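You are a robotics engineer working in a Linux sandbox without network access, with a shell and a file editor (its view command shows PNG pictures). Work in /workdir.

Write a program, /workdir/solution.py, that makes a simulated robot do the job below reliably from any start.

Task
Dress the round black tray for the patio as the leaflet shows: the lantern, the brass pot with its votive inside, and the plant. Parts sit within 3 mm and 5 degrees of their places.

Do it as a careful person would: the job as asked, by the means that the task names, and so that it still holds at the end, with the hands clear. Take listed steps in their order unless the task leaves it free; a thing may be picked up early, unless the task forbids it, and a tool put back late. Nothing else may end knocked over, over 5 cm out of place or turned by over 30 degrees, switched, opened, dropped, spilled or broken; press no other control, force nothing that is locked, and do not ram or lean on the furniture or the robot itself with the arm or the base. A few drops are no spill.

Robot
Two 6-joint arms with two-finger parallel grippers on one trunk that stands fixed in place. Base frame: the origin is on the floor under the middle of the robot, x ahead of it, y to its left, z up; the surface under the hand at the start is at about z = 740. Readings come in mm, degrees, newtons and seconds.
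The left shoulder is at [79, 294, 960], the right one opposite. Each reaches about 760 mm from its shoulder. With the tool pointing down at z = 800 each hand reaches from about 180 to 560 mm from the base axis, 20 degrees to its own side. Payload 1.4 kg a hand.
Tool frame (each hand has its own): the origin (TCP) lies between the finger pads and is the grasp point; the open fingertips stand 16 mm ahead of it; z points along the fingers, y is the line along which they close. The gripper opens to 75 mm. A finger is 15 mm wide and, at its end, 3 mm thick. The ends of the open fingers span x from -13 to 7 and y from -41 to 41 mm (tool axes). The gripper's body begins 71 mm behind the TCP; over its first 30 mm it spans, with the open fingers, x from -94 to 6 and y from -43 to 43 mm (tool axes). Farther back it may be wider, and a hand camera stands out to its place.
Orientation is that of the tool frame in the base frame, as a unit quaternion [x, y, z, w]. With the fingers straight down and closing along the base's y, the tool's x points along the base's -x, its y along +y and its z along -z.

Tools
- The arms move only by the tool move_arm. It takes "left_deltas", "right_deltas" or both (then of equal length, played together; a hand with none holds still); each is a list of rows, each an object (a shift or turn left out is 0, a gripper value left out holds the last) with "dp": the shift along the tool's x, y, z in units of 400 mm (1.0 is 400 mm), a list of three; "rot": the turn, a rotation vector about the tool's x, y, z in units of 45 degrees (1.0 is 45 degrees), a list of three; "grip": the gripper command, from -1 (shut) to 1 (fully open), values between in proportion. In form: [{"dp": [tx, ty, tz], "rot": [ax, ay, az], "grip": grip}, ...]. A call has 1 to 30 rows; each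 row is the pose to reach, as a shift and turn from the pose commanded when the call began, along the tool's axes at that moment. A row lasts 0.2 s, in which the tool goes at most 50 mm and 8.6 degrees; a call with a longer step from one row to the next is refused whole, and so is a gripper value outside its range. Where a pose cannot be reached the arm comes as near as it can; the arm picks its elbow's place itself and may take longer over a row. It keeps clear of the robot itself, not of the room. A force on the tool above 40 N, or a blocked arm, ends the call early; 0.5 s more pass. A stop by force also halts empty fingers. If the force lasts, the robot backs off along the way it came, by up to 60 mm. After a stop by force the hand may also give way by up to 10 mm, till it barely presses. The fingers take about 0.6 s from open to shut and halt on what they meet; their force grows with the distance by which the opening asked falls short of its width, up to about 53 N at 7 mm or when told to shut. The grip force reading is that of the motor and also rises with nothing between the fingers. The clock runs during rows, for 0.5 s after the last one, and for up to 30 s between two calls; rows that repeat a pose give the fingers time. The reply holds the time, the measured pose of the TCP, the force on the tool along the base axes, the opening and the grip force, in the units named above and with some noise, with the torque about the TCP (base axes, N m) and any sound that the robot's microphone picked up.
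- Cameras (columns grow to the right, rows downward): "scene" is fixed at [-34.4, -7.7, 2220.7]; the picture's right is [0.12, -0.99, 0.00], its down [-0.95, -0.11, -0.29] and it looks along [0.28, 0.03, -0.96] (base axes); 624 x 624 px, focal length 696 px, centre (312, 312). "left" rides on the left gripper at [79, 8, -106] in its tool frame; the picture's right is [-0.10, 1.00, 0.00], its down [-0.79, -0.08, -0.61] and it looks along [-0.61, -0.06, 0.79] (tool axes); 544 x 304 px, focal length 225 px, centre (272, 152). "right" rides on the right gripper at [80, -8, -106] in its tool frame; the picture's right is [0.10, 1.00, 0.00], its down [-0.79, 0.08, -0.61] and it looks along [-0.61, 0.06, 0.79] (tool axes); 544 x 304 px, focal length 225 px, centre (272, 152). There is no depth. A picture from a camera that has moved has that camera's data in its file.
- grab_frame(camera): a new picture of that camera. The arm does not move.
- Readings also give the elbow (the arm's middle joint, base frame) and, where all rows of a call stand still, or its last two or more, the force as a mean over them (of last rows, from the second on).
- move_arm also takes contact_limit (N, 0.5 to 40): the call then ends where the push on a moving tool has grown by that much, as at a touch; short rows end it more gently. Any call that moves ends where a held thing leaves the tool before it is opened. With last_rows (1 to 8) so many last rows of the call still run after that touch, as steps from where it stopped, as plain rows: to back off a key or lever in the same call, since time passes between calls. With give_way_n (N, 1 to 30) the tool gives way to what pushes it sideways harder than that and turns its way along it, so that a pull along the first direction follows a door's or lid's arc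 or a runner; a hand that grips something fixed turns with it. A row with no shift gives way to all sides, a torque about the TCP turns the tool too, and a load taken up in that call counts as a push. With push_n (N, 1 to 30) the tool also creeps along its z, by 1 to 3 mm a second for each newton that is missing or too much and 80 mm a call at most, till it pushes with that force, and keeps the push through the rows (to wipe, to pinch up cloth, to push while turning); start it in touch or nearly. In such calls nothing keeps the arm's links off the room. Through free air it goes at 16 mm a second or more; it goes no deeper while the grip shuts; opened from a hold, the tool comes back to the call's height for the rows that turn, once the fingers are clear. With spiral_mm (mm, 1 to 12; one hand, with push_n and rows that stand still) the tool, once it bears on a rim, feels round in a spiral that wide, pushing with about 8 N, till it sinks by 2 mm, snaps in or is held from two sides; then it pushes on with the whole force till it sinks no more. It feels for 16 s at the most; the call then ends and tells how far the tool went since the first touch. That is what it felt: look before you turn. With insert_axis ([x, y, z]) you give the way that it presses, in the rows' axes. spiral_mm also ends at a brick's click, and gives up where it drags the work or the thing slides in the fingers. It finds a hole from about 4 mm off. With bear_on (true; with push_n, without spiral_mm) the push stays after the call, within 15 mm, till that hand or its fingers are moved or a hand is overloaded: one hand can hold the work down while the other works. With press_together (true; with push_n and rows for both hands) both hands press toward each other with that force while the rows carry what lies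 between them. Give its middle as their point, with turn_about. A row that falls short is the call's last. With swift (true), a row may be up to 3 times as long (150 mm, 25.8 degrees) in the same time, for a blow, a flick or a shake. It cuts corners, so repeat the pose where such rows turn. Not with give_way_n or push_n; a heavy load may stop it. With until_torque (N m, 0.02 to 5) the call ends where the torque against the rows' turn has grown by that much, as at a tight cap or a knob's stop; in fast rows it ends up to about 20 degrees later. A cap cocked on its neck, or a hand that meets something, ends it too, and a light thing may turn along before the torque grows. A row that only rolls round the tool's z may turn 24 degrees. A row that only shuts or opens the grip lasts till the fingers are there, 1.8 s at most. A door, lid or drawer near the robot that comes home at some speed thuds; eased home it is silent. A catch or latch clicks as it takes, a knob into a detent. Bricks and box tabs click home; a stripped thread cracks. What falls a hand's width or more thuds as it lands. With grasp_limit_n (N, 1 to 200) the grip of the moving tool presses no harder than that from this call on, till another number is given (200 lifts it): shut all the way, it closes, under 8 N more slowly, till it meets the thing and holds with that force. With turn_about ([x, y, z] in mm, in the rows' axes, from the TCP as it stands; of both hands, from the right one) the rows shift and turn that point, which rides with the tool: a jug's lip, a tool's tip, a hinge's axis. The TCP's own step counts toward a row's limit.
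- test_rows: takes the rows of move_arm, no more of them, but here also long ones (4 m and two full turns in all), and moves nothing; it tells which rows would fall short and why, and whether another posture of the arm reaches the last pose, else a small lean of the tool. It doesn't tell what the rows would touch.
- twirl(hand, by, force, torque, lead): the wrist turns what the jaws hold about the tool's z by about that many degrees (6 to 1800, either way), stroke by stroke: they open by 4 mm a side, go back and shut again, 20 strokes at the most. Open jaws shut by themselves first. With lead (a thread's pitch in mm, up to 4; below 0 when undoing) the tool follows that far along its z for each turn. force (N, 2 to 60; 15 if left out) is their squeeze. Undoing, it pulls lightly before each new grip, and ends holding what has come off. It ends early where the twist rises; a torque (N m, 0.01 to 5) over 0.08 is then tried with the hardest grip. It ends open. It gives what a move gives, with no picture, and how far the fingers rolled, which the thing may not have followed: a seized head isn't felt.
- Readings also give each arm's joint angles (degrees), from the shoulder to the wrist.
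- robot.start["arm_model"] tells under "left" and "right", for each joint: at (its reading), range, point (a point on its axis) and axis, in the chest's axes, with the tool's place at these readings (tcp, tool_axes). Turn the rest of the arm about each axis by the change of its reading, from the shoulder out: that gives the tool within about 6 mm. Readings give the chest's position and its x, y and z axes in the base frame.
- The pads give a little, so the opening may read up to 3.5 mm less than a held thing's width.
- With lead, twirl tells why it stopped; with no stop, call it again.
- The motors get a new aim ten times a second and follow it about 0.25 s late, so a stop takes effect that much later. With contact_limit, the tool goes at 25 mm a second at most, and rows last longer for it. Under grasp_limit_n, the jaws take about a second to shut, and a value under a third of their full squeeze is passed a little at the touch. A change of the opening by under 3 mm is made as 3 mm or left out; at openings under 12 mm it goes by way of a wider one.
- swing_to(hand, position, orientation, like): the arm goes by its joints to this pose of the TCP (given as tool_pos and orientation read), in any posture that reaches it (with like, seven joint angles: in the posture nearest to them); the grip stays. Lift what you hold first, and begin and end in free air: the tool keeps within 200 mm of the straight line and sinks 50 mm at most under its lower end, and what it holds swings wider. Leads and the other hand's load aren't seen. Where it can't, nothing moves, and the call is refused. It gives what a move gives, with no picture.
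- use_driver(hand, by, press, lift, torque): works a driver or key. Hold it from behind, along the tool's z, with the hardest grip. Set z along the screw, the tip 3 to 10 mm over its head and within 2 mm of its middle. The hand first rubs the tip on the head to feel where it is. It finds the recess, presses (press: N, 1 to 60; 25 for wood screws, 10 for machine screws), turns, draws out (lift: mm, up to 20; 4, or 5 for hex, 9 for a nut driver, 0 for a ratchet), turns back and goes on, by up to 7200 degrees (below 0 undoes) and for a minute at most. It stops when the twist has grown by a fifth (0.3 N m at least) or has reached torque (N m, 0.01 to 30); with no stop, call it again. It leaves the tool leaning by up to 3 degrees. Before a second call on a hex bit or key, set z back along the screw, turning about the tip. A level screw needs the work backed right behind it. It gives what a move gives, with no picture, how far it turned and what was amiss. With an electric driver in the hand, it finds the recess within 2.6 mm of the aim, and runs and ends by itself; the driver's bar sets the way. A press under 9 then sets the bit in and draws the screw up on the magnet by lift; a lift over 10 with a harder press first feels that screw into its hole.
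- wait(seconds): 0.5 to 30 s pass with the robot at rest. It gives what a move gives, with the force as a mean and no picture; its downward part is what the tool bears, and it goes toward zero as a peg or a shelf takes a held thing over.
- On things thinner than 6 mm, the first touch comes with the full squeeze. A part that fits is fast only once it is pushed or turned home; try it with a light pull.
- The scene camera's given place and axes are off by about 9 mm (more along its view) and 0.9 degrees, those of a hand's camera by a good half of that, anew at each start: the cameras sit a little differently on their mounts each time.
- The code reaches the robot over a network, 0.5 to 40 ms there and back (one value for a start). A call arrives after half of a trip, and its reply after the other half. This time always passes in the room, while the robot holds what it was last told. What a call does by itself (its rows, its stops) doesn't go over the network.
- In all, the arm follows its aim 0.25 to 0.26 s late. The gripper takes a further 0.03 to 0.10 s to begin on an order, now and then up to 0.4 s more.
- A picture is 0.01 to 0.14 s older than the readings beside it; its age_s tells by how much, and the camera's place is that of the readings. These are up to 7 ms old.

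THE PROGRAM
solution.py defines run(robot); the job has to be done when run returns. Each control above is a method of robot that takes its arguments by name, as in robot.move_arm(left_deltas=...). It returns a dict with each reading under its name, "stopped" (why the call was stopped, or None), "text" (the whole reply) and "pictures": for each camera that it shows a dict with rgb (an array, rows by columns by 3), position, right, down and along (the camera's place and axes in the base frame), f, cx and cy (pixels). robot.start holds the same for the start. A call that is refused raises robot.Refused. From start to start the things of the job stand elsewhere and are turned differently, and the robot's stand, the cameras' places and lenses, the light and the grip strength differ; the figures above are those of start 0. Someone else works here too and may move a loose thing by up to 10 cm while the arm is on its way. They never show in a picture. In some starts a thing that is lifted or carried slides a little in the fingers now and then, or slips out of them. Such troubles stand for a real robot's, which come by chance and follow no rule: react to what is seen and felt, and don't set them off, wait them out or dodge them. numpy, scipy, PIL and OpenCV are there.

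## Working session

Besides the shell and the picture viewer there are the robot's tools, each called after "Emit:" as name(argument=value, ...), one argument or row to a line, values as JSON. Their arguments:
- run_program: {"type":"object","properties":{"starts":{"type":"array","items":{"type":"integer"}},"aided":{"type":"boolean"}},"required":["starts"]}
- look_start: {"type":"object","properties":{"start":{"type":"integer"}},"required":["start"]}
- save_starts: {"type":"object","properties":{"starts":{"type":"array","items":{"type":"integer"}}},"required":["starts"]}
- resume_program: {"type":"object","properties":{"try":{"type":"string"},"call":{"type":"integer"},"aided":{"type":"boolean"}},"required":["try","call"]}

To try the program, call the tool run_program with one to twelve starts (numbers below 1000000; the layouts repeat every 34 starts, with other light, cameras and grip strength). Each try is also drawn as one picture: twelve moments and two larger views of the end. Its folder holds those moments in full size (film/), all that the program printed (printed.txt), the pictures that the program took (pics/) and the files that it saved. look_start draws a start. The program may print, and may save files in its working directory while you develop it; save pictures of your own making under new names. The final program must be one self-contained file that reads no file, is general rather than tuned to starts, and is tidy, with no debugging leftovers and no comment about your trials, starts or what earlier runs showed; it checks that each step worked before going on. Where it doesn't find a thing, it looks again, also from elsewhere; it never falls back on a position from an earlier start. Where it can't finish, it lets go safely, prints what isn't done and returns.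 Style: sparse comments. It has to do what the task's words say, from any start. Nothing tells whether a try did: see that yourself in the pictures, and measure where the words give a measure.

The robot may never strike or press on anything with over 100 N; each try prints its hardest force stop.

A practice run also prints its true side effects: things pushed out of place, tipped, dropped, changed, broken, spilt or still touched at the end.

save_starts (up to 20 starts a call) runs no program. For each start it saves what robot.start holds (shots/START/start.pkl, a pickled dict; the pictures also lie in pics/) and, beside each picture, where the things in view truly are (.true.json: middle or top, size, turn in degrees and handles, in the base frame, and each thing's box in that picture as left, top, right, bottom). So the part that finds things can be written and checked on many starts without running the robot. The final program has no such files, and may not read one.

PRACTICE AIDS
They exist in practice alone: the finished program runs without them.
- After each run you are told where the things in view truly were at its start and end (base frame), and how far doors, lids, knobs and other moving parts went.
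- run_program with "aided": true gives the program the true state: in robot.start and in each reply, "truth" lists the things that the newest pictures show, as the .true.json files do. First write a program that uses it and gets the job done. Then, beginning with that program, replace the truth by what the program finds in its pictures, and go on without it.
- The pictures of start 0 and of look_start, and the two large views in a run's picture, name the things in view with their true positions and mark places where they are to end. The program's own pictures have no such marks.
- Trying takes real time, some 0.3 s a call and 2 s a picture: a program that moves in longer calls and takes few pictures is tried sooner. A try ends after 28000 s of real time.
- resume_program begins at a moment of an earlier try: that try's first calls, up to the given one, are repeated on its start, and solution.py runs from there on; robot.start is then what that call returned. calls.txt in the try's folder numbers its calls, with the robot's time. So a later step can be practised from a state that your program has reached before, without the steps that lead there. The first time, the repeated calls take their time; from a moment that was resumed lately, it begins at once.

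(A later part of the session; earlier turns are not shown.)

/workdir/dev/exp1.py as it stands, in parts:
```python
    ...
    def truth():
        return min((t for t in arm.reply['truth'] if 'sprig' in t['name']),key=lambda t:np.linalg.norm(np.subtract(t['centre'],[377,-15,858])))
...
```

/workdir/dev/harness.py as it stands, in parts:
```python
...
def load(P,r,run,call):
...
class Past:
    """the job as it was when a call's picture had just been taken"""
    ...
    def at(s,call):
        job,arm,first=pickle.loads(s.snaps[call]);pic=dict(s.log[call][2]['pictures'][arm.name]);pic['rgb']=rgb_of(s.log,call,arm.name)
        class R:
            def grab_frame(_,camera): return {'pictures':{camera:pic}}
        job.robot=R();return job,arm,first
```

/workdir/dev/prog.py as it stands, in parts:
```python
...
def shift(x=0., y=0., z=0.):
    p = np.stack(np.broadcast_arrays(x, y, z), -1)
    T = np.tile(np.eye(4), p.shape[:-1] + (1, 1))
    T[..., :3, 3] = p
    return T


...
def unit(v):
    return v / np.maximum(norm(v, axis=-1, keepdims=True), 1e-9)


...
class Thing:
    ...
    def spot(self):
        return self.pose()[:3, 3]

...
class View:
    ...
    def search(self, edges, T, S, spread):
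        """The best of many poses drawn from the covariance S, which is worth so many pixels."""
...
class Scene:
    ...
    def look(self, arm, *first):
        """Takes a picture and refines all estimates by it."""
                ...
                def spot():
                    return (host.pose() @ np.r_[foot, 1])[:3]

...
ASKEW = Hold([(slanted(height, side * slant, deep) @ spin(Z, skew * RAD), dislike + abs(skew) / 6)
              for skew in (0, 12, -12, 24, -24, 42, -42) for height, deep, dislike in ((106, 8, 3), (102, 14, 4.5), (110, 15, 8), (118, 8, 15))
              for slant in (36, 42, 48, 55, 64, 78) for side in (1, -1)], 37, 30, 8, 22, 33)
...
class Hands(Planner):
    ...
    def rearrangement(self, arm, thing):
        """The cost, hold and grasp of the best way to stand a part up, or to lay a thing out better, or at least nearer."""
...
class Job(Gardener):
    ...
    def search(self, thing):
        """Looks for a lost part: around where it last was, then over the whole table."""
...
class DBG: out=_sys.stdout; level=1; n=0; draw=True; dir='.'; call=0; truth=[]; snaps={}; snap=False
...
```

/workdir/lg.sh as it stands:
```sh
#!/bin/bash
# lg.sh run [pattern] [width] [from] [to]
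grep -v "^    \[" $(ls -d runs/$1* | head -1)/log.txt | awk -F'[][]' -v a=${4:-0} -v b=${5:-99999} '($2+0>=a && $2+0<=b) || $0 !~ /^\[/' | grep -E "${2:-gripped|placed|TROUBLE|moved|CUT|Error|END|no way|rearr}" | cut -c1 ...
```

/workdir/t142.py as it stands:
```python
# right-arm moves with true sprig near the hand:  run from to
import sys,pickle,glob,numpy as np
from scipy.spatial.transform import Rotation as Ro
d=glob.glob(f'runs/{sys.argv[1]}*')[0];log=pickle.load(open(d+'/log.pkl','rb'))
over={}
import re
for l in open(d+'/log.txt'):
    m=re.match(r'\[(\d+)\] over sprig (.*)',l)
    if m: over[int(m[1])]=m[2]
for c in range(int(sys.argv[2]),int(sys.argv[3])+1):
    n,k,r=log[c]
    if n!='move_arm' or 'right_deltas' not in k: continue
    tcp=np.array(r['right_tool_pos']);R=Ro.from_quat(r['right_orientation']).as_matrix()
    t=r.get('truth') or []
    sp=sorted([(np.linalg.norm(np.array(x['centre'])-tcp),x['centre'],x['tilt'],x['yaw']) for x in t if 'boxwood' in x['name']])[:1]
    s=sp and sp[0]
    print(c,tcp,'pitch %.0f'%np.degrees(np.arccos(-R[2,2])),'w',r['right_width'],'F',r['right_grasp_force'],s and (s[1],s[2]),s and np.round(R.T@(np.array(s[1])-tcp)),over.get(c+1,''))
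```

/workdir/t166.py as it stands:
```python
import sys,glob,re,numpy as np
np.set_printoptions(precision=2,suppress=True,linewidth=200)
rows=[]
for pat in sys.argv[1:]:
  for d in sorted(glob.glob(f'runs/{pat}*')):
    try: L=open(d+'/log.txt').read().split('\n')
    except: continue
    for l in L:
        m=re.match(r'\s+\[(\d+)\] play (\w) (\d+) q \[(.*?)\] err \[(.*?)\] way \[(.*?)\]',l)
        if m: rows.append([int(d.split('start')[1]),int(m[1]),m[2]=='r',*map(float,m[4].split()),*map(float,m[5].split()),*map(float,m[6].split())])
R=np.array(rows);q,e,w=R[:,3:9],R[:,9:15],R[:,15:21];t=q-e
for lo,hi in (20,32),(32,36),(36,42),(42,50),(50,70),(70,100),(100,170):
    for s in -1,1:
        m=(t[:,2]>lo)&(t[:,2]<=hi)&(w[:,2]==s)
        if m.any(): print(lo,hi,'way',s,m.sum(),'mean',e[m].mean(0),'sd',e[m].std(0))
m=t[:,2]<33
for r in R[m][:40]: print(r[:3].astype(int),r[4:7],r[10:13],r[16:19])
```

```bash
cd /workdir; ./lg.sh 049_start454 'rearrange|TROUBLE|at grasp|gripped sprig|lifted sprig|placed sprig|CUT' 170 380 | tail -40; python t166.py 049 | head -14; python t113.py 049 049
```

```text
[390] at grasp [ 0.38  0.63 -0.82 -0.14  0.05  0.18]
[430] rearrange 1.91 7 False
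[436] at grasp [-1.32 -0.45 -1.35 -0.02  0.11 -0.11]
[438] gripped sprig 5.2
[441] lifted sprig 5.2 [ 0.08  0.28 -0.87 -0.18  0.05  0.52]
[460] at grasp [-0.64 -0.19  0.35 -0.02 -0.01 -0.36]
[463] gripped sprig 37.4
[466] lifted sprig 37.4 [ 0.4   0.22 -0.15  0.02  0.45  0.12]
[500] placed sprig
[504] rearrange 1.97 7 False
[510] at grasp [-0.19  1.02 -0.35 -0.05  0.01  0.43]
[512] gripped sprig 5.2
[515] lifted sprig 5.2 [ 1.3   0.24 -0.15 -0.16  0.08  0.36]
[534] at grasp [-0.79  0.76  0.86 -0.01 -0.2  -0.11]
[537] gripped sprig 38.3
[540] lifted sprig 38.3 [-0.54  0.26  0.1  -0.01  0.07  0.23]
[578] placed sprig
[582] rearrange 3.13 37 False
[588] at grasp [ 0.17 -0.66  0.83  0.09  0.15 -0.3 ]
[591] gripped sprig 38.3
[594] lifted sprig 38.3 [ 0.37  0.99 -0.64 -0.14 -0.05 -0.3 ]
[614] at grasp [-0.63 -0.89  0.57  0.12  0.24 -0.02]
[617] gripped sprig 36.0
[620] lifted sprig 36.0 [ 1.18  0.23  0.65 -0.13  0.78  0.01]
[661] placed sprig
[666] rearrange 2.65 37 False
[668] TROUBLE Trouble('the sprig is not where it was')
[689] TROUBLE Trouble('no sprig is within reach')
[693] TROUBLE Trouble('no sprig is within reach')
[697] TROUBLE Trouble('no sprig is within reach')
[701] TROUBLE Trouble('no sprig is within reach')
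[705] TROUBLE Trouble('no sprig is within reach')
[709] TROUBLE Trouble('no sprig is within reach')
[713] TROUBLE Trouble('no sprig is within reach')
[713] TROUBLE, the last Trouble('no sprig is within reach') Error Traceback (most recent call last):
20 32 way -1 1 mean [-0.09 -0.27  0.31 -0.52 -0.05  0.28] sd [0. 0. 0. 0. 0. 0.]
32 36 way -1 3 mean [ 0.09 -0.3   0.14 -0.4  -0.02  0.24] sd [0.05 0.69 1.21 0.64 0.07 0.39]
32 36 way 1 1 mean [ 0.19 -0.14  0.67 -0.22  0.05  0.13] sd [0. 0. 0. 0. 0. 0.]
36 42 way -1 29 mean [ 0.06  0.15 -0.53  0.09  0.06 -0.04] sd [0.08 0.44 0.95 0.63 0.14 0.13]
36 42 way 1 19 mean [-0.02  0.07  0.45 -0.13 -0.03  0.03] sd [0.09 0.43 0.61 0.38 0.09 0.17]
42 50 way -1 40 mean [ 0.01 -0.06 -0.13 -0.06  0.01  0.03] sd [0.13 0.31 0.64 0.41 0.18 0.16]
42 50 way 1 27 mean [ 0.03  0.   -0.09  0.28  0.02  0.05] sd [0.1  0.33 0.65 0.57 0.16 0.24]
50 70 way -1 253 mean [ 0.01 -0.02 -0.03 -0.08 -0.02 -0.  ] sd [0.12 0.26 0.5  0.39 0.16 0.16]
50 70 way 1 233 mean [0.01 0.   0.04 0.06 0.02 0.  ] sd [0.12 0.26 0.46 0.4  0.15 0.21]
70 100 way -1 438 mean [-0.01  0.01 -0.01 -0.01 -0.01  0.01] sd [0.16 0.21 0.33 0.28 0.16 0.19]
70 100 way 1 525 mean [ 0.   -0.01 -0.03  0.06 -0.    0.01] sd [0.15 0.21 0.3  0.3  0.16 0.19]
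100 170 way -1 496 mean [-0.01  0.02  0.06 -0.04  0.01 -0.01] sd [0.14 0.2  0.26 0.28 0.15 0.18]
100 170 way 1 883 mean [ 0.   -0.02 -0.06  0.09 -0.01 -0.01] sd [0.15 0.2  0.22 0.32 0.19 0.22]
[329 592   1] [80.98 31.69 16.59] [-0.27  0.31 -0.52] [ 1. -1. -1.]
('candle', 'left') 10 placed mean [-0.4  0.2] sd [0.5  0.67] | last mean [-0.4  0.3] sd [0.5  0.66] max [1.14 1.14 1.7 ]
('lantern base', 'left') 10 placed mean [0.2 0.4] sd [0.7  0.46] | last mean [0.4 0.4] sd [0.46 0.64] max [1.3 1.3 1.7]
('lantern lid', 'left') 10 placed mean [-0.3  0. ] sd [0.92 0.64] | last mean [-0.3  0.1] sd [0.92 0.49] max [1.14 1.14 1.92]
('planter', 'left') 1 placed mean [ 0.3 -0.3] sd [0. 0.] | last mean [ 0.3 -0.3] sd [0. 0.] max [0.42]
('planter', 'right') 9 placed mean [0.41 0.03] sd [0.87 0.67] | last mean [0.86 0.03] sd [1.07 1.05] max [1.84 2.14 2.64]
('pot', 'left') 3 placed mean [-0.63  1.2 ] sd [0.47 0.  ] | last mean [-0.3   0.87] sd [0.82 0.47] max [0.73 1.24 1.77]
('pot', 'right') 7 placed mean [ 0.13 -0.23] sd [0.49 0.49] | last mean [ 0.56 -0.37] sd [0.83 0.49] max [1.06 1.71 1.88]
('pot lid', 'left') 1 placed mean [0.7 1.2] sd [0. 0.] | last mean [0.7 1.2] sd [0. 0.] max [1.39]
('pot lid', 'right') 9 placed mean [-0.3   0.09] sd [0.47 0.74] | last mean [-0.3  0.2] sd [0.47 0.82] max [1.24 1.24 1.32]
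('sleeve', 'left') 10 placed mean [0.2 0.1] sd [0.7  0.66] | last mean [0.2 0.2] sd [0.7 0.5] max [1.14 1.14 1.14]
('votive', 'left') 10 placed mean [ 0.3 -0.5] sd [0.92 0.9 ] | last mean [ 0.3 -0.4] sd [0.92 0.8 ] max [1.77 1.88 1.93]
```

```bash
cd /workdir && ./lg.sh 049_start454 'look|true|rearr|TROUBLE|moved' 200 655 690 | head -50; python t142.py 049_start454 660 670; cat t138.py
```

```text
[655] look 281 right plar:238/88 potd:83/48 pott:20/65 leat:28/100 slee:26/35 sprg:14/86
[655]      | planter true [447  70 794] t0 y-90 err [10.8  1.1 -1. ] t0.1
[657] look 282 right plar:235/87 potd:80/52 pott:15/80 leat:28/100 slee:26/42 sprg:14/93
[657]      | planter true [447  70 794] t0 y-90 err [10.8  1.1 -1. ] t0.1
[660] look 283 left plar:184/96 tray:30/100 potd:127/95 land:61/97 leat:25/100 lane:17/100 slee:46/67 blok:20/20
[660]      | planter true [447  70 794] t0 y-90 err [10.8  1.1 -1. ] t0.1 | sprig true [421  93 858] t2 y92 err [12.4  2.6 -0.4] t0.0
[664] look 284 right sprg:34/94
[664]      | sprig true [712 -95 762] t90 y-81 err [ 9.9  0.9 -0.8] t89.8
[666] look 285 right sprg:32/88
[666]      | sprig true [712 -95 762] t90 y-81 err [ 9.9  0.9 -0.8] t89.8
[666] rearrange 2.65 37 False
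[668] look 286 right leat:37/97
[668]      | sprig true [712 -95 762] t90 y-81 err [ 9.9  0.9 -0.8] t89.8
[668] TROUBLE Trouble('the sprig is not where it was')
[673] moved sprig 0.0 0.68 [ -9.79 -25.48 -17.18  -0.05   0.03  -0.04]
[673] look 287 right leat:91/99 tray:27/85 sprg:28/68 lane:14/100
[675] look 288 right leat:67/94 sprg:26/15
[677] look 289 right leat:34/100 blok:74/100 sprg:20/30
[679] look 290 right blok:92/100
[681] look 291 right tray:39/100 leat:37/100 blok:42/98 sprg:18/17
[683] look 292 right tray:15/100 leat:22/100 blok:139/99
[685] look 293 right blok:63/100
[687] look 294 right sprg:24/100
[687]      | sprig true [ 806 -143  763] t90 y-111 err [9.  1.4 0.4] t89.9
[689] look 295 right sprg:25/100
[689]      | sprig true [ 806 -143  763] t90 y-111 err [9.  1.4 0.5] t89.9
[689] TROUBLE Trouble('no sprig is within reach')
662 [ 630.4 -150.8  949. ] pitch 28 w 75.1 F 0.1 ([712.0, -95.0, 762.0], 90) [  3.  -1. 211.] 
663 [ 674.7 -141.8  830.1] pitch 29 w 75.1 F 0.2 ([712.0, -95.0, 762.0], 90) [26.  2. 87.] 
665 [ 666.4 -142.3  821.9] pitch 37 w 75.1 F 0.1 ([712.0, -95.0, 762.0], 90) [27.  1. 85.] 
667 [ 672.7 -106.   817.9] pitch 45 w 64.1 F 0.1 ([806.0, -143.0, 763.0], 90) [-50. -58. 128.] 
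669 [ 672.7 -106.6  818.8] pitch 45 w 64.1 F 0.1 ([806.0, -143.0, 763.0], 90) [-49. -57. 129.] 
670 [ 675.3 -109.7  864.8] pitch 45 w 64.1 F 0.0 ([806.0, -143.0, 763.0], 90) [-15. -52. 160.] 
# sheet of raw pictures by call:  cols run call[:x,y,w]...   (crop about x,y of width w)
import sys,pickle,glob;sys.path.insert(0,'dev')
import numpy as np,cv2
from PIL import Image,ImageDraw
cols=int(sys.argv[1]);d=glob.glob(f'runs/{sys.argv[2]}*')[0];log=pickle.load(open(d+'/log.pkl','rb'));items=sys.argv[3:]
w=1500//cols;h=w*304//544
sheet=Image.new('RGB',(cols*w,-(-len(items)//cols)*h))
for i,it in enumerate(items):
    c,*crop=it.split(':');p=list(log[int(c)][2]['pictures'].values())[0]
    im=Image.fromarray(cv2.imdecode(p['png'],cv2.IMREAD_COLOR))
    if crop:
        x,y,s=map(int,crop[0].split(','));im=im.crop((x-s//2,y-s*152//544,x+s//2,y+s*152//544))
    im=im.resize((w,h),Image.LANCZOS);ImageDraw.Draw(im).text((3,3),c,fill=(255,255,0));sheet.paste(im,(i%cols*w,i//cols*h))
sheet.save('tmp/sheet.png')
```

```bash
cd /workdir && grep -n "sprig\|LEAVES" src/b_shapes.py | cut -c1-260; cat > t169.py <<'EOF'
import sys;sys.path.insert(0,'/workdir/dev')
from prog import *
import harness as H
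DBG.level=0;DBG.draw=False
p=H.Past('049_start454')
job,arm,first=p.at(689);s=first[0];job.look(arm,s)
T0=s.T.copy();print(T0[:3,3],T0[:3,2],job.leaflet.T[:3,3],job.tray.spot())
inward=unit((arm.shoulder-s.spot())*[1,1,0])
for d in 0,10,20,30,40,50:
    s.T=shift(*inward*d)@T0
    c,h,g=job.rearrangement(arm,s)
    print(d,c,h and (h is ASKEW,g[:3,3],np.degrees(np.arccos(-(s.T@g)[2,2])),np.degrees(np.arcsin((s.T@g)[2,1]))))
EOF
OMP_NUM_THREADS=1 python t169.py; python t138.py 2 049_start454 666 668 687 689
```

```text
133:LEAVES, SPRIG_DEPTH = 101., 34.
175:    'sprig': Shape(
177:        walls=[(3.5, 5, 3.5, 55, GREEN)], kg=.02, tip=True, give=4, waist=LEAVES),
[ 879.14 -166.96  763.37] [-0.93  0.37  0.  ] [708.06 190.24 742.06] [449.19 155.62 739.69]
0 inf None
10 inf None
20 inf None
30 13.517008605416487 (True, array([ -8.05,   4.65, 121.82]), np.float64(54.522001005186745), np.float64(20.818990563063885))
40 10.603983809584715 (True, array([ -7.47,   4.31, 113.07]), np.float64(54.522001005186745), np.float64(20.818990563063885))
50 8.798709285277091 (True, array([ -8.1 ,   2.95, 113.07]), np.float64(50.97338623167664), np.float64(19.99892869092826))
```

View /workdir/tmp/sheet.png

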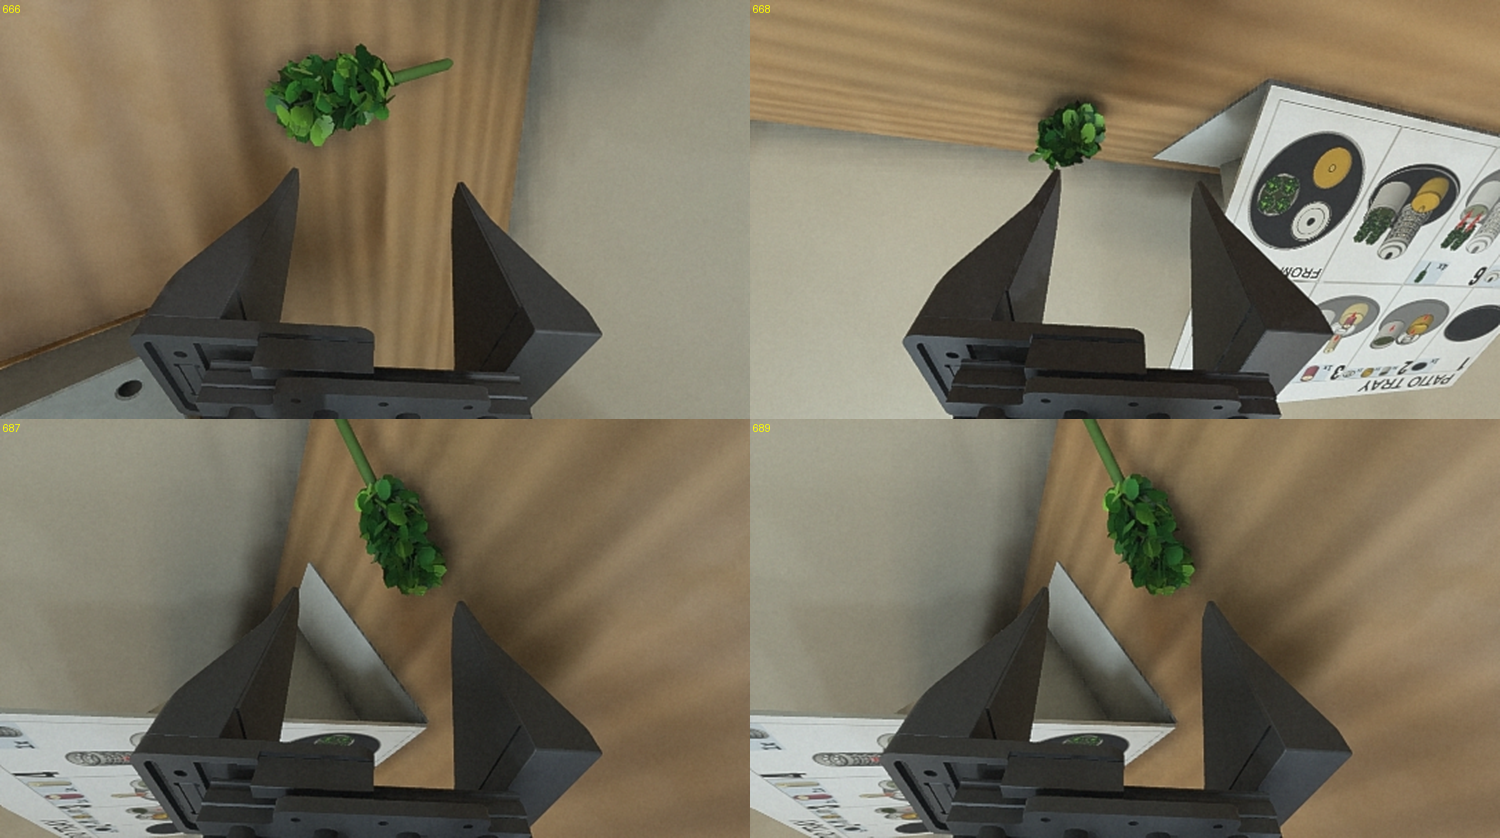

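```bash
cd /workdir && cat > t170.py <<'EOF'
# jumps of true positions while nothing holds the thing (mover events)
import sys,pickle,glob,numpy as np
for pat in sys.argv[1:]:
  for d in sorted(glob.glob(f'runs/{pat}*')):
    try: log=pickle.load(open(d+'/truth.pkl','rb'))
    except: continue
    full=None
    seen={};out=[]
    for c,(n,k,r) in enumerate(log):
        pass
    import re
    L=[l for l in open(d+'/log.txt') if 'TROUBLE' in l and 'not where' in l]
    for l in L[:2]:
        c=int(re.match(r'\[(\d+)\]',l)[1]);name=re.search(r'the (.*) is not where',l)[1]
        before=[x for n,k,r in log[max(c-25,0):c-1] for x in r['truth'] or [] if x['name'].endswith(name) ]
        after=[x for n,k,r in log[c:c+25] for x in r['truth'] or [] if x['name'].endswith(name)]
        B={tuple(x['centre']):x['yaw'] for x in before};A={tuple(x['centre']):x['yaw'] for x in after}
        new=[(p,y) for p,y in A.items() if all(np.linalg.norm(np.subtract(p,b))>8 for b in B)]
        gone=[(p,y) for p,y in B.items() if all(np.linalg.norm(np.subtract(p,a))>8 for a in A)]
        if new and gone:
            p,y=new[0];g,h=min(gone,key=lambda g:np.linalg.norm(np.subtract(g[0],p)))
            print(d[5:],c,name,g[:2],'->',p[:2],'%.0f mm'%np.linalg.norm(np.subtract(p,g)),'turn',(y-h+180)%360-180)
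EOF
python t170.py 025 026 027 028 031 033 034 035 036 040 043 048 049 2>&1 | cut -c1-120; ls -d runs/0{25,26,27,28,31,33,34,35,36,40,43,48,49}_* | wc -l
```

```text
033_start304 53 planter (452.0, -271.0) -> (530.0, -323.0) 94 mm turn 0.0
034_start311 80 pot (367.0, -156.0) -> (442.0, -143.0) 76 mm turn 2.0
034_start316 97 pot (307.0, -270.0) -> (377.0, -265.0) 70 mm turn 0.0
034_start333 457 sprig (543.0, -330.0) -> (526.0, -340.0) 20 mm turn 17.0
034_start339 322 lantern lid (278.0, 498.0) -> (253.0, 431.0) 72 mm turn 0.0
035_start344 119 lantern base (351.0, 216.0) -> (308.0, 128.0) 98 mm turn 0.0
035_start350 365 pot lid (363.0, -401.0) -> (392.0, -340.0) 68 mm turn -1.0
036_start374 54 planter (368.0, -211.0) -> (389.0, -232.0) 30 mm turn -1.0
036_start378 412 pot lid (332.0, -474.0) -> (343.0, -375.0) 100 mm turn 3.0
036_start388 205 sleeve (619.0, 394.0) -> (553.0, 404.0) 67 mm turn 0.0
036_start390 55 planter (499.0, -215.0) -> (537.0, -178.0) 53 mm turn 0.0
040_start415 86 pot (284.0, -117.0) -> (336.0, -100.0) 55 mm turn 0.0
040_start425 91 pot (233.0, -153.0) -> (282.0, -168.0) 51 mm turn -1.0
043_start427 176 candle (364.0, 399.0) -> (303.0, 431.0) 69 mm turn 0.0
049_start422 114 lantern base (285.0, 253.0) -> (246.0, 218.0) 52 mm turn 0.0
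049_start442 127 pot (224.0, -193.0) -> (271.0, -231.0) 60 mm turn 0.0
049_start454 668 sprig (712.0, -95.0) -> (806.0, -143.0) 106 mm turn -30.0
118
```

```bash
cd /workdir && cat > t171.py <<'EOF'
# planter's true place during planting
import sys,pickle,glob,re,numpy as np
for pat in sys.argv[1:]:
  for d in sorted(glob.glob(f'runs/{pat}*')):
    log=pickle.load(open(d+'/truth.pkl','rb'));txt=open(d+'/log.txt').read()
    first=int(re.search(r'\[(\d+)\] placed planter',txt)[1])
    ev={int(m[1]):m[2] for m in re.finditer(r'\[(\d+)\] (release|nudge|over sprig \[.*?\]|placed \w+|gripped \w+)',txt)}
    last=None;o=[]
    for c in range(first,len(log)):
        for x in log[c][2]['truth'] or []:
            if x['name']=='round planter':
                p=(*x['centre'][:2],x['yaw'])
                if p!=last:
                    near=min((k for k in ev if k>=c),default=None)
                    o.append(f"{c}:{np.subtract(p,last).astype(int) if last else p}<{ev.get(near,'')[:34].replace('over sprig','')}>");last=p
    print(d[5:],' '.join(o)[:520])
EOF
python t171.py 049
```

```text
049_start329 81:(471.0, -22.0, -90.0)<placed planter> 204:[1 0 0]<placed candle>
049_start388 87:(424.0, -83.0, -89.0)<placed planter> 113:[ 1 -2  0]<placed pot> 255:[0 1 0]<gripped planter> 256:[0 0 1]<gripped planter> 258:[2 1 0]<placed planter> 260:[-3  0 -2]<placed planter> 262:[-1  0  0]<placed planter> 264:[-1 -1  0]<placed planter> 425:[0 0 1]<release> 508:[ 0  0 -1]<release> 584:[1 1 0]<release>
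049_start422 76:(423.0, -84.0, -90.0)<placed planter> 107:[ 1 -1  0]<placed pot>
049_start442 119:(353.0, -40.0, 0.0)<placed planter>
049_start445 76:(439.0, 16.0, 90.0)<placed planter>
049_start448 74:(360.0, -77.0, 0.0)<placed planter>
049_start452 76:(472.0, -96.0, -90.0)<placed planter> 107:[ 1 -1  0]<placed pot>
049_start453 95:(365.0, -147.0, -90.0)<placed planter>
049_start454 80:(447.0, 70.0, -90.0)<placed planter>
049_start456 76:(423.0, -83.0, -90.0)<placed planter>
```

```bash
cd /workdir && cat > t172.py <<'EOF'
# commanded rows of one right/left-arm call in the base frame, from the reply before it:  run call side
import sys,pickle,glob,numpy as np
np.set_printoptions(precision=1,suppress=True,linewidth=200)
from scipy.spatial.transform import Rotation as Ro
d=glob.glob(f'runs/{sys.argv[1]}*')[0];log=pickle.load(open(d+'/log.pkl','rb'));c=int(sys.argv[2]);s=sys.argv[3]
prev=next(log[k][2] for k in range(c-1,0,-1) if log[k][0]=='move_arm')
R=Ro.from_quat(prev[s+'_orientation']);p=np.array(prev[s+'_tool_pos'])
for row in log[c][1][s+'_deltas']:
    M=(R*Ro.from_rotvec(np.array(row['rot'])*np.pi/4)).as_matrix();t=p+R.apply(np.array(row['dp'])*400)
    print(t,'pitch %.0f'%np.degrees(np.arccos(-M[2,2])),'tips',t+M@[0,38,16],t+M@[0,-38,16],'cam',t+M@[87,-8,-116])
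print(prev['time_s'],log[c][2]['time_s'],log[c][2]['text'][:600])
EOF
python t172.py 049_start454 667 right; ./lg.sh 049_start422 '.' 210 96 110 | grep -v "^\[[0-9]*\] look"
```

```text
[ 657.5 -142.6  787.3] pitch 33 tips [ 698.5 -143.1  791.6] [ 631.9 -134.3  756. ] cam [593.3 -85.7 904.5]
[ 657.2 -140.5  786.9] pitch 33 tips [ 698.1 -139.5  791.8] [ 631.8 -133.9  755.1] cam [589.3 -83.1 901.7]
[ 656.5 -136.7  786. ] pitch 33 tips [ 697.1 -132.6  792. ] [ 631.7 -133.4  753.3] cam [581.4 -78.6 896. ]
[ 655.5 -131.4  784.7] pitch 33 tips [ 695.2 -122.7  791.8] [ 632.  -133.2  750.8] cam [570.  -73.7 886.9]
[ 654.7 -126.8  783.3] pitch 34 tips [ 692.9 -113.5  791.1] [ 633.  -133.6  748.8] cam [559.4 -70.9 877.4]
[ 654.  -122.9  781.8] pitch 34 tips [ 690.3 -105.1  789.9] [ 634.6 -134.4  747.3] cam [549.6 -70.1 867.9]
[ 653.6 -119.5  780.5] pitch 35 tips [687.6 -97.5 788.3] [ 636.9 -135.6  746.4] cam [541.  -71.3 858.5]
[ 653.5 -116.7  779.4] pitch 35 tips [684.8 -90.8 786.5] [ 639.9 -137.   746.2] cam [533.6 -74.3 849.4]
[ 653.7 -114.4  778.5] pitch 36 tips [682.1 -85.  784.4] [ 643.5 -138.6  746.7] cam [527.6 -78.9 841. ]
[ 654.3 -112.6  778. ] pitch 37 tips [679.4 -80.2 782.3] [ 647.7 -140.1  748. ] cam [523.  -84.9 833.4]
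[ 655.3 -111.1  777.8] pitch 37 tips [677.  -76.1 780.1] [ 652.5 -141.6  750.2] cam [520.  -92.1 826.9]
[ 656.7 -110.   778.2] pitch 38 tips [674.9 -73.  778. ] [ 657.8 -142.7  753.1] cam [ 518.5 -100.3  821.6]
[ 658.5 -109.1  779. ] pitch 39 tips [673.1 -70.6 776.1] [ 663.5 -143.5  757. ] cam [ 518.5 -109.1  817.6]
[ 660.7 -108.3  780.5] pitch 40 tips [671.7 -69.  774.5] [ 669.6 -143.9  761.7] cam [ 520.  -118.4  815.3]
[ 663.2 -107.5  782.5] pitch 40 tips [670.8 -68.  773.4] [ 676.  -143.6  767.2] cam [ 523.  -127.7  814.5]
[ 665.1 -107.   784.2] pitch 41 tips [670.5 -67.7 772.9] [ 680.3 -143.1  771.3] cam [ 525.7 -133.9  815. ]
[ 666.1 -106.7  785.2] pitch 41 tips [670.4 -67.7 772.7] [ 682.5 -142.7  773.5] cam [ 527.3 -136.9  815.5]
[ 666.1 -106.7  785.2] pitch 41 tips [670.4 -67.7 772.7] [ 682.5 -142.7  773.5] cam [ 527.3 -136.9  815.5]
1212.3 1216.9 time_s: 1216.9
left_tool_pos: [133.1, 528.9, 1040.8]
left_orientation: [-0.584, 0.807, 0.054, 0.069]
left_contact_force: [-0.9, -5.0, -4.0]
left_ft_torque: [0.12, -0.13, 0.07]
left_width: 75.1
left_grasp_force: 0.1
left_joint angles: [-72.1, -5.0, 0.0, 94.5, 80.4, 90.3, -0.3]
left_elbow: [59.0, 297.0, 1223.0]
right_tool_pos: [672.7, -106.0, 817.9]
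right_orientation: [-0.077, 0.922, 0.027, 0.379]
right_contact_force: [-14.4, -6.7, 1.1]
right_ft_torque: [0.15, 0.04, 0.02]
right_width: 64.1
right_grasp_force: 0.1
right_joint angles: [18.9, 65.1, 0.0, 50.4, 20.2, 97.0, 6.5]
right_elbow: [305.1, -2
[96]      | tray true [414   1 750] t0 y-2 err [ 1.8 -0.1 -0.4] t0.1 | pot true [338  36 783] t0 y-52 err [ 2.1  1.6 -1. ] t0.1
[96] over pot [0.96 0.92 6.48] 0.11
[98]      | tray true [414   1 750] t0 y-2 err [ 1.8 -0.1 -0.4] t0.1 | pot true [338  37 776] t0 y-51 err [ 2.8  1.  -0.5] t0.3
[98] over pot [ 1.8   1.47 -0.03] 0.26
[101]      | tray true [414   1 750] t0 y-2 err [ 1.7 -0.2 -0.4] t0.1 | pot true [337  36 781] t0 y-52 err [ 2.1  0.7 -0.2] t0.3
[101] over pot [0.18 0.24 5.22] 0.35
[103]      | tray true [414   1 750] t0 y-2 err [ 1.7 -0.2 -0.4] t0.1 | pot true [337  36 776] t0 y-52 err [2.3 0.8 0. ] t0.5
[103] over pot [0.43 0.4  0.43] 0.47
[106]      | tray true [414   1 750] t0 y-2 err [ 1.7 -0.2 -0.4] t0.1 | pot true [337  36 776] t0 y-52 err [ 2.2  1.  -0.4] t0.0
[108]      | tray true [414   1 750] t0 y-2 err [ 1.7 -0.2 -0.4] t0.1 | pot true [337  36 776] t0 y-52 err [ 1.8  0.8 -0.3] t0.1
[108] over pot [-0.29  0.14  0.13] 0.06
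[108] placed pot [('pot', np.float64(0.3))]
```

```bash
cd /workdir && cat > t173.py <<'EOF'
import sys,pickle,glob,re,numpy as np
from scipy.spatial.transform import Rotation as Ro
d=glob.glob(f'runs/{sys.argv[1]}*')[0];log=pickle.load(open(d+'/log.pkl','rb'))
for c in range(int(sys.argv[2]),int(sys.argv[3])+1):
    n,k,r=log[c];t={x['name']:x for x in r.get('truth') or []}
    if n!='move_arm': continue
    s='right' if 'right_deltas' in k else 'left';R=Ro.from_quat(r[s+'_orientation']).as_matrix()
    print(c,s[0],r[s+'_tool_pos'],'z',R[:,2].round(2),'y',R[:,1].round(2),r[s+'_width'],[(t[n]['centre'],t[n]['tilt']) for n in('round planter','brass pot') if n in t])
EOF
python t173.py 049_start422 90 108; echo; python t173.py 049_start388 96 114; ./lg.sh 049_start388 'choose|placed|UNST|TROUB' 200 60 270
```

```text
90 r [362.3, -17.1, 942.5] z [ 0.27  0.23 -0.94] y [-0.61  0.8   0.02] 4.8 [([423.0, -84.0, 794.0], 0), ([339.0, 14.0, 914.0], 1)]
91 r [364.3, 8.4, 838.7] z [ 0.26  0.23 -0.94] y [-0.64  0.77  0.01] 4.8 [([423.0, -84.0, 794.0], 0), ([340.0, 36.0, 810.0], 1)]
93 r [361.7, 6.6, 818.7] z [ 0.25  0.21 -0.94] y [-0.64  0.77  0.  ] 4.8 [([423.0, -84.0, 794.0], 0), ([337.0, 34.0, 790.0], 0)]
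95 r [361.8, 10.4, 811.7] z [ 0.25  0.22 -0.94] y [-0.64  0.77  0.01] 4.8 [([423.0, -84.0, 794.0], 0), ([338.0, 36.0, 783.0], 0)]
97 r [362.5, 10.5, 805.4] z [ 0.26  0.22 -0.94] y [-0.64  0.77  0.01] 4.8 [([423.0, -84.0, 794.0], 0), ([338.0, 37.0, 776.0], 0)]
99 r [364.9, 10.4, 816.9] z [ 0.26  0.23 -0.94] y [-0.64  0.77  0.01] 4.8 [([423.0, -84.0, 794.0], 0), ([339.0, 38.0, 786.0], 0)]
100 r [360.9, 8.9, 810.7] z [ 0.26  0.22 -0.94] y [-0.64  0.77  0.01] 4.8 [([423.0, -84.0, 794.0], 0), ([337.0, 36.0, 781.0], 0)]
102 r [361.3, 8.8, 805.2] z [ 0.26  0.22 -0.94] y [-0.64  0.77  0.  ] 4.8 [([423.0, -84.0, 794.0], 0), ([337.0, 36.0, 776.0], 0)]
104 r [362.4, 8.5, 805.9] z [ 0.26  0.22 -0.94] y [-0.64  0.77  0.  ] 16.7 [([423.0, -84.0, 794.0], 0), ([337.0, 36.0, 776.0], 0)]
105 r [362.1, 8.7, 842.9] z [ 0.26  0.22 -0.94] y [-0.64  0.77  0.01] 16.7 [([423.0, -84.0, 794.0], 0), ([337.0, 36.0, 776.0], 0)]
107 r [295.5, 52.1, 983.8] z [ 0.36  0.   -0.93] y [-0.29 -0.95 -0.12] 74.5 [([424.0, -85.0, 794.0], 0), ([337.0, 36.0, 776.0], 0)]

96 r [312.3, -303.3, 797.1] z [ 0.32  0.03 -0.95] y [-0.1  1.  -0. ] 5.0 [([424.0, -83.0, 794.0], 0), ([311.0, -254.0, 772.0], 1)]
97 r [312.3, -303.3, 797.1] z [ 0.32  0.03 -0.95] y [-0.1  1.  -0. ] 5.0 [([424.0, -83.0, 794.0], 0), ([311.0, -254.0, 772.0], 1)]
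99 r [313.3, -303.3, 821.9] z [ 0.32  0.03 -0.95] y [-0.1  1.   0. ] 5.0 [([424.0, -83.0, 794.0], 0), ([311.0, -254.0, 795.0], 1)]
101 r [360.1, -16.8, 942.1] z [ 0.27  0.22 -0.94] y [-0.59  0.81  0.02] 5.0 [([424.0, -83.0, 794.0], 0), ([338.0, 15.0, 914.0], 1)]
102 r [363.9, 7.3, 838.6] z [ 0.26  0.22 -0.94] y [-0.62  0.79  0.01] 5.0 [([424.0, -83.0, 794.0], 0), ([340.0, 36.0, 810.0], 0)]
104 r [362.1, 8.2, 822.0] z [ 0.26  0.22 -0.94] y [-0.62  0.78  0.01] 5.0 [([424.0, -83.0, 794.0], 0), ([339.0, 37.0, 793.0], 0)]
106 r [361.5, 7.7, 812.1] z [ 0.26  0.22 -0.94] y [-0.62  0.78  0.01] 5.0 [([424.0, -83.0, 794.0], 0), ([338.0, 36.0, 784.0], 0)]
108 r [360.6, 7.6, 804.6] z [ 0.26  0.21 -0.94] y [-0.62  0.78  0.01] 5.0 [([424.0, -83.0, 794.0], 0), ([337.0, 36.0, 776.0], 0)]
110 r [361.9, 7.6, 805.4] z [ 0.26  0.22 -0.94] y [-0.62  0.79  0.01] 17.1 [([424.0, -83.0, 794.0], 0), ([337.0, 36.0, 776.0], 0)]
111 r [361.6, 7.7, 841.7] z [ 0.26  0.22 -0.94] y [-0.62  0.78  0.01] 17.1 [([424.0, -83.0, 794.0], 0), ([337.0, 36.0, 776.0], 0)]
113 r [359.6, 23.0, 982.5] z [-0.17  0.35 -0.92] y [0.88 0.48 0.02] 75.0 [([425.0, -85.0, 794.0], 0), ([337.0, 36.0, 776.0], 0)]
[87] placed planter [('planter', np.float64(0.9))]
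[89] choose pot right 0.05 pitch 16.0
[89] choose pot right 0.05 pitch 16.0
[114] placed pot [('pot', np.float64(0.5))]
[117] choose lantern base left 2.39 pitch 16.0
[117] choose lantern base left 2.39 pitch 16.0
[142] placed lantern base [('lantern base', np.float64(0.3))]
[144] choose votive left 2.18 pitch 8.0
[144] choose votive left 2.18 pitch 8.0
[171] placed votive [('pot', np.float64(1.2)), ('votive', np.float64(1.3))]
[173] choose candle left 0.01 pitch 16.0
[173] choose candle left 0.01 pitch 16.0
[199] placed candle [('lantern base', np.float64(0.5)), ('candle', np.float64(0.5))]
[201] choose sleeve left 0.4 pitch 32.0
[201] choose sleeve left 0.4 pitch 32.0
[244] placed sleeve [('lantern base', np.float64(1.1)), ('candle', np.float64(0.1)), ('sleeve', np.float64(0.0))]
[244] UNSTACK planter
[248] choose planter right 0.01 pitch 16.0
[248] choose planter right 0.01 pitch 16.0
```

```bash
cd /workdir && cat > t174.py <<'EOF'
# true moves of things outside their own handling
import sys,pickle,glob,re,numpy as np
for pat in sys.argv[1:]:
  for d in sorted(glob.glob(f'runs/{pat}*')):
    log=pickle.load(open(d+'/truth.pkl','rb'));txt=open(d+'/log.txt').read()
    ev=[(int(m[1]),m[2],m[3].strip()) for m in re.finditer(r'\[(\d+)\] (choose|placed|rearrange) ([a-z ]*?)(?: \[| left| right| None|\n|\d)',txt)]
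    def busy(c):
        p=[e for e in ev if e[0]<c];return (p[-1][1][0]+':'+p[-1][2]) if p else ''
    last={};o=[]
    for c in range(len(log)):
        for x in log[c][2]['truth'] or []:
            n=x['name']
            if 'boxwood' in n: continue
            p=np.array([*x['centre'],x['yaw']])
            if n in last and (p!=last[n][0]).any():
                c0=last[n][1];who={busy(k) for k in range(c0+1,c+1)}
                if not any(w.startswith('c') and n.endswith(w[2:]) for w in who):
                    dlt=(p-last[n][0]).astype(int)
                    if abs(dlt[:3]).max()>=1 or abs(dlt[3])>1: o.append(f"{n.split()[-1]}{dlt}@{c0}-{c}({','.join(sorted(who))[:30]})".replace(' ',' '))
            last[n]=p,c
    print(d[5:],'; '.join(o)[:900])
EOF
python t174.py 049 | sed 's/\[ /[/g; s/  / /g'
```

```text
049_start329 planter[1 0 0 0]@203-204(c:candle); base[1 0 0 0]@205-206(c:candle)
049_start388 planter[1 -2 0 0]@112-113(c:pot); pot[1 0 0 0]@164-165(c:votive); post[60 0 0 0]@178-178(); post[-60  0  0  0]@178-179(c:candle); post[60 0 0 0]@179-179(); post[-60  0  0  0]@179-180(c:candle); post[60 0 0 0]@180-180(); post[-60  0  0  0]@180-181(c:candle); post[60 0 0 0]@181-181(); post[-60  0  0  0]@181-182(c:candle); post[60 0 0 0]@182-182(); post[-60  0  0  0]@182-183(c:candle); post[60 0 0 0]@183-183(); post[-60  0  0  0]@183-184(c:candle); post[60 0 0 0]@184-184(); post[-60  0  0  0]@200-200(); post[60 0 0 0]@200-201(p:candle); post[-60  0  0  0]@201-201(); post[60 0 0 0]@201-202(c:sleeve); post[-60  0  0  0]@202-202(); post[60 0 0 0]@202-203(c:sleeve); post[-60  0  0  0]@203-203(); post[60 0 0 0]@203-204(c:sleeve); post[-60  0  0  0]@204-204(); post[60 0 0 0]@204-205(c:sleeve); post[-60  0  0  0]@205-205();
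049_start422 planter[1 -1 0 0]@106-107(c:pot); post[60 0 0 0]@187-187(); post[-60  0  0  0]@187-188(c:candle); post[60 0 0 0]@188-188(); post[-60  0  0  0]@188-189(c:candle); post[60 0 0 0]@189-189(); post[-60  0  0  0]@189-190(c:candle); post[60 0 0 0]@190-190(); post[-60  0  0  0]@190-191(c:candle); post[60 0 0 0]@191-191(); post[-60  0  0  0]@191-192(c:candle); post[60 0 0 0]@192-192(); post[-60  0  0  0]@192-193(c:candle); post[60 0 0 0]@193-193(); post[-60  0  0  0]@193-194(c:candle); post[60 0 0 0]@194-194(); post[-60  0  0  0]@194-195(c:candle); post[60 0 0 0]@195-195(); base[0 -1 0 0]@203-204(c:candle); post[-60  0  0  0]@212-212(); post[60 0 0 0]@212-213(c:sleeve); post[-60  0  0  0]@213-213(); post[60 0 0 0]@213-214(c:sleeve); post[-60  0  0  0]@214-214(); post[60 0 0 0]@214-215(c:sleeve); post[-60  0  0  0]@215-2
049_start442 pot[0 -1 0 0]@213-214(c:votive); post[60 0 0 0]@14-221(,c:lantern base,c:planter,c:po); post[-60  0  0  0]@233-255(c:candle,c:sleeve,p:candle)
049_start445 post[-60  0  0  0]@133-136(c:candle); post[60 0 0 0]@146-153(c:candle); post[-60  0  0  0]@155-155(); post[60 0 0 0]@155-156(c:votive); post[-60  0  0  0]@156-156(); post[60 0 0 0]@156-157(c:votive); post[-60  0  0  0]@157-157(); post[60 0 0 0]@157-158(c:votive); post[-60  0  0  0]@158-158(); post[60 0 0 0]@158-159(c:votive); post[-60  0  0  0]@159-159(); post[60 0 0 0]@159-160(c:votive); post[-60  0  0  0]@160-160(); post[60 0 0 0]@160-161(c:votive); post[-60  0  0  0]@161-161(); post[60 0 0 0]@161-162(c:votive); post[-60  0  0  0]@162-162(); post[60 0 0 0]@162-163(c:votive); post[-60  0  0  0]@163-163(); post[60 0 0 0]@163-164(c:votive); post[-60  0  0  0]@164-164(); post[60 0 0 0]@164-165(c:votive); post[-60  0  0  0]@165-165(); post[60 0 0 0]@165-166(c:votive); post[-60  0  0  0]@166-166();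 post[60 0 0 0]@1
049_start448 base[-1 0 0 0]@177-178(c:candle); post[60 0 0 0]@187-187(); post[-60  0  0  0]@187-188(p:candle); post[60 0 0 0]@188-188(); post[-60  0  0  0]@188-189(c:sleeve); post[60 0 0 0]@189-189(); post[-60  0  0  0]@189-190(c:sleeve); post[60 0 0 0]@190-190(); post[-60  0  0  0]@190-191(c:sleeve); post[60 0 0 0]@191-191(); post[-60  0  0  0]@191-192(c:sleeve); post[60 0 0 0]@192-192(); post[-60  0  0  0]@192-193(c:sleeve); post[60 0 0 0]@193-193(); post[-60  0  0  0]@193-194(c:sleeve); post[60 0 0 0]@194-194(); post[-60  0  0  0]@194-195(c:sleeve); post[60 0 0 0]@195-195(); post[-60  0  0  0]@195-196(c:sleeve); post[60 0 0 0]@196-196(); post[-60  0  0  0]@196-197(c:sleeve); post[60 0 0 0]@197-197(); post[-60  0  0  0]@197-198(c:sleeve); post[60 0 0 0]@198-198(); post[-60  0  0  0]@198-199(c:sleeve); post[60 0 0 0]@199-1
049_start452 post[60 0 0 0]@10-10(); post[-60  0  0  0]@10-11(); post[60 0 0 0]@11-11(); post[-60  0  0  0]@11-12(); planter[1 -1 0 0]@106-107(c:pot); pot[0 -1 0 0]@162-163(c:votive); post[60 0 0 0]@200-200(); post[-60  0  0  0]@200-201(c:sleeve); post[60 0 0 0]@201-201(); post[-60  0  0  0]@201-202(c:sleeve); post[60 0 0 0]@202-202(); post[-60  0  0  0]@202-203(c:sleeve); post[60 0 0 0]@203-203(); post[-60  0  0  0]@203-204(c:sleeve); post[60 0 0 0]@204-204(); post[-60  0  0  0]@204-205(c:sleeve); post[60 0 0 0]@205-205(); post[-60  0  0  0]@205-206(c:sleeve); post[60 0 0 0]@206-206(); post[-60  0  0  0]@206-207(c:sleeve); post[60 0 0 0]@207-207(); post[-60  0  0  0]@207-208(c:sleeve); post[60 0 0 0]@208-208(); post[-60  0  0  0]@208-209(c:sleeve); post[60 0 0 0]@209-209(); post[-60  0  0  0]@209-210(c:sleeve); post[60 0 
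049_start453 post[-60  0  0  0]@10-10(); post[60 0 0 0]@10-11(); post[-60  0  0  0]@11-11(); post[60 0 0 0]@109-316(c:candle,c:lantern base,c:pot,); post[-60  0  0  0]@318-318(); post[60 0 0 0]@318-319(c:sleeve); post[-60  0  0  0]@319-319(); post[60 0 0 0]@319-320(c:sleeve); post[-60  0  0  0]@320-320(); post[60 0 0 0]@320-321(c:sleeve); post[-60  0  0  0]@321-321(); post[60 0 0 0]@321-322(c:sleeve); post[-60  0  0  0]@322-322(); post[60 0 0 0]@322-323(c:sleeve); post[-60  0  0  0]@323-323(); post[60 0 0 0]@323-324(c:sleeve); post[-60  0  0  0]@324-324(); post[60 0 0 0]@324-325(c:sleeve); post[-60  0  0  0]@325-325(); post[60 0 0 0]@325-326(c:sleeve); post[-60  0  0  0]@326-326(); post[60 0 0 0]@326-327(c:sleeve); post[-60  0  0  0]@327-327(); post[60 0 0 0]@327-328(c:sleeve); post[-60  0  0  0]@328-328()
049_start454 post[-60  0  0  0]@191-194(c:sleeve); post[60 0 0 0]@209-212(c:sleeve); post[-60  0  0  0]@212-212(); post[60 0 0 0]@212-213(c:sleeve); post[-60  0  0  0]@213-213(); post[60 0 0 0]@213-214(c:candle); post[-60  0  0  0]@214-214(); post[60 0 0 0]@214-215(c:candle); post[-60  0  0  0]@215-215(); post[60 0 0 0]@215-216(c:candle); post[-60  0  0  0]@216-216(); post[60 0 0 0]@216-217(c:candle); post[-60  0  0  0]@217-217(); post[60 0 0 0]@217-218(c:candle); post[-60  0  0  0]@218-218(); post[60 0 0 0]@218-219(c:candle); post[-60  0  0  0]@219-219(); post[60 0 0 0]@219-220(c:candle); post[-60  0  0  0]@220-220(); post[60 0 0 0]@220-221(c:candle); post[-60  0  0  0]@221-221(); post[60 0 0 0]@221-222(c:candle); post[-60  0  0  0]@222-222(); post[60 0 0 0]@222-223(c:candle); post[-60  0  0  0]@223-223(); post[60 0 0 0]@2
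049_start456 post[60 0 0 0]@164-164(); post[-60  0  0  0]@164-165(c:candle); post[60 0 0 0]@165-165(); post[-60  0  0  0]@165-166(c:candle); post[60 0 0 0]@166-166(); post[-60  0  0  0]@166-167(c:candle); post[60 0 0 0]@167-167(); post[-60  0  0  0]@167-168(c:candle); post[60 0 0 0]@168-168(); post[-60  0  0  0]@168-169(c:candle); post[60 0 0 0]@169-169(); post[-60  0  0  0]@169-170(c:candle); post[60 0 0 0]@170-170(); post[-60  0  0  0]@170-171(c:candle); post[60 0 0 0]@171-171(); post[-60  0  0  0]@171-172(c:candle); post[60 0 0 0]@172-172(); post[-60  0  0  0]@194-194(); post[60 0 0 0]@194-195(p:candle); post[-60  0  0  0]@195-195(); post[60 0 0 0]@195-196(c:sleeve); post[-60  0  0  0]@196-196(); post[60 0 0 0]@196-197(c:sleeve); post[-60  0  0  0]@197-197(); post[60 0 0 0]@197-198(c:sleeve); post[-60  0  0  0]@198-198()
```

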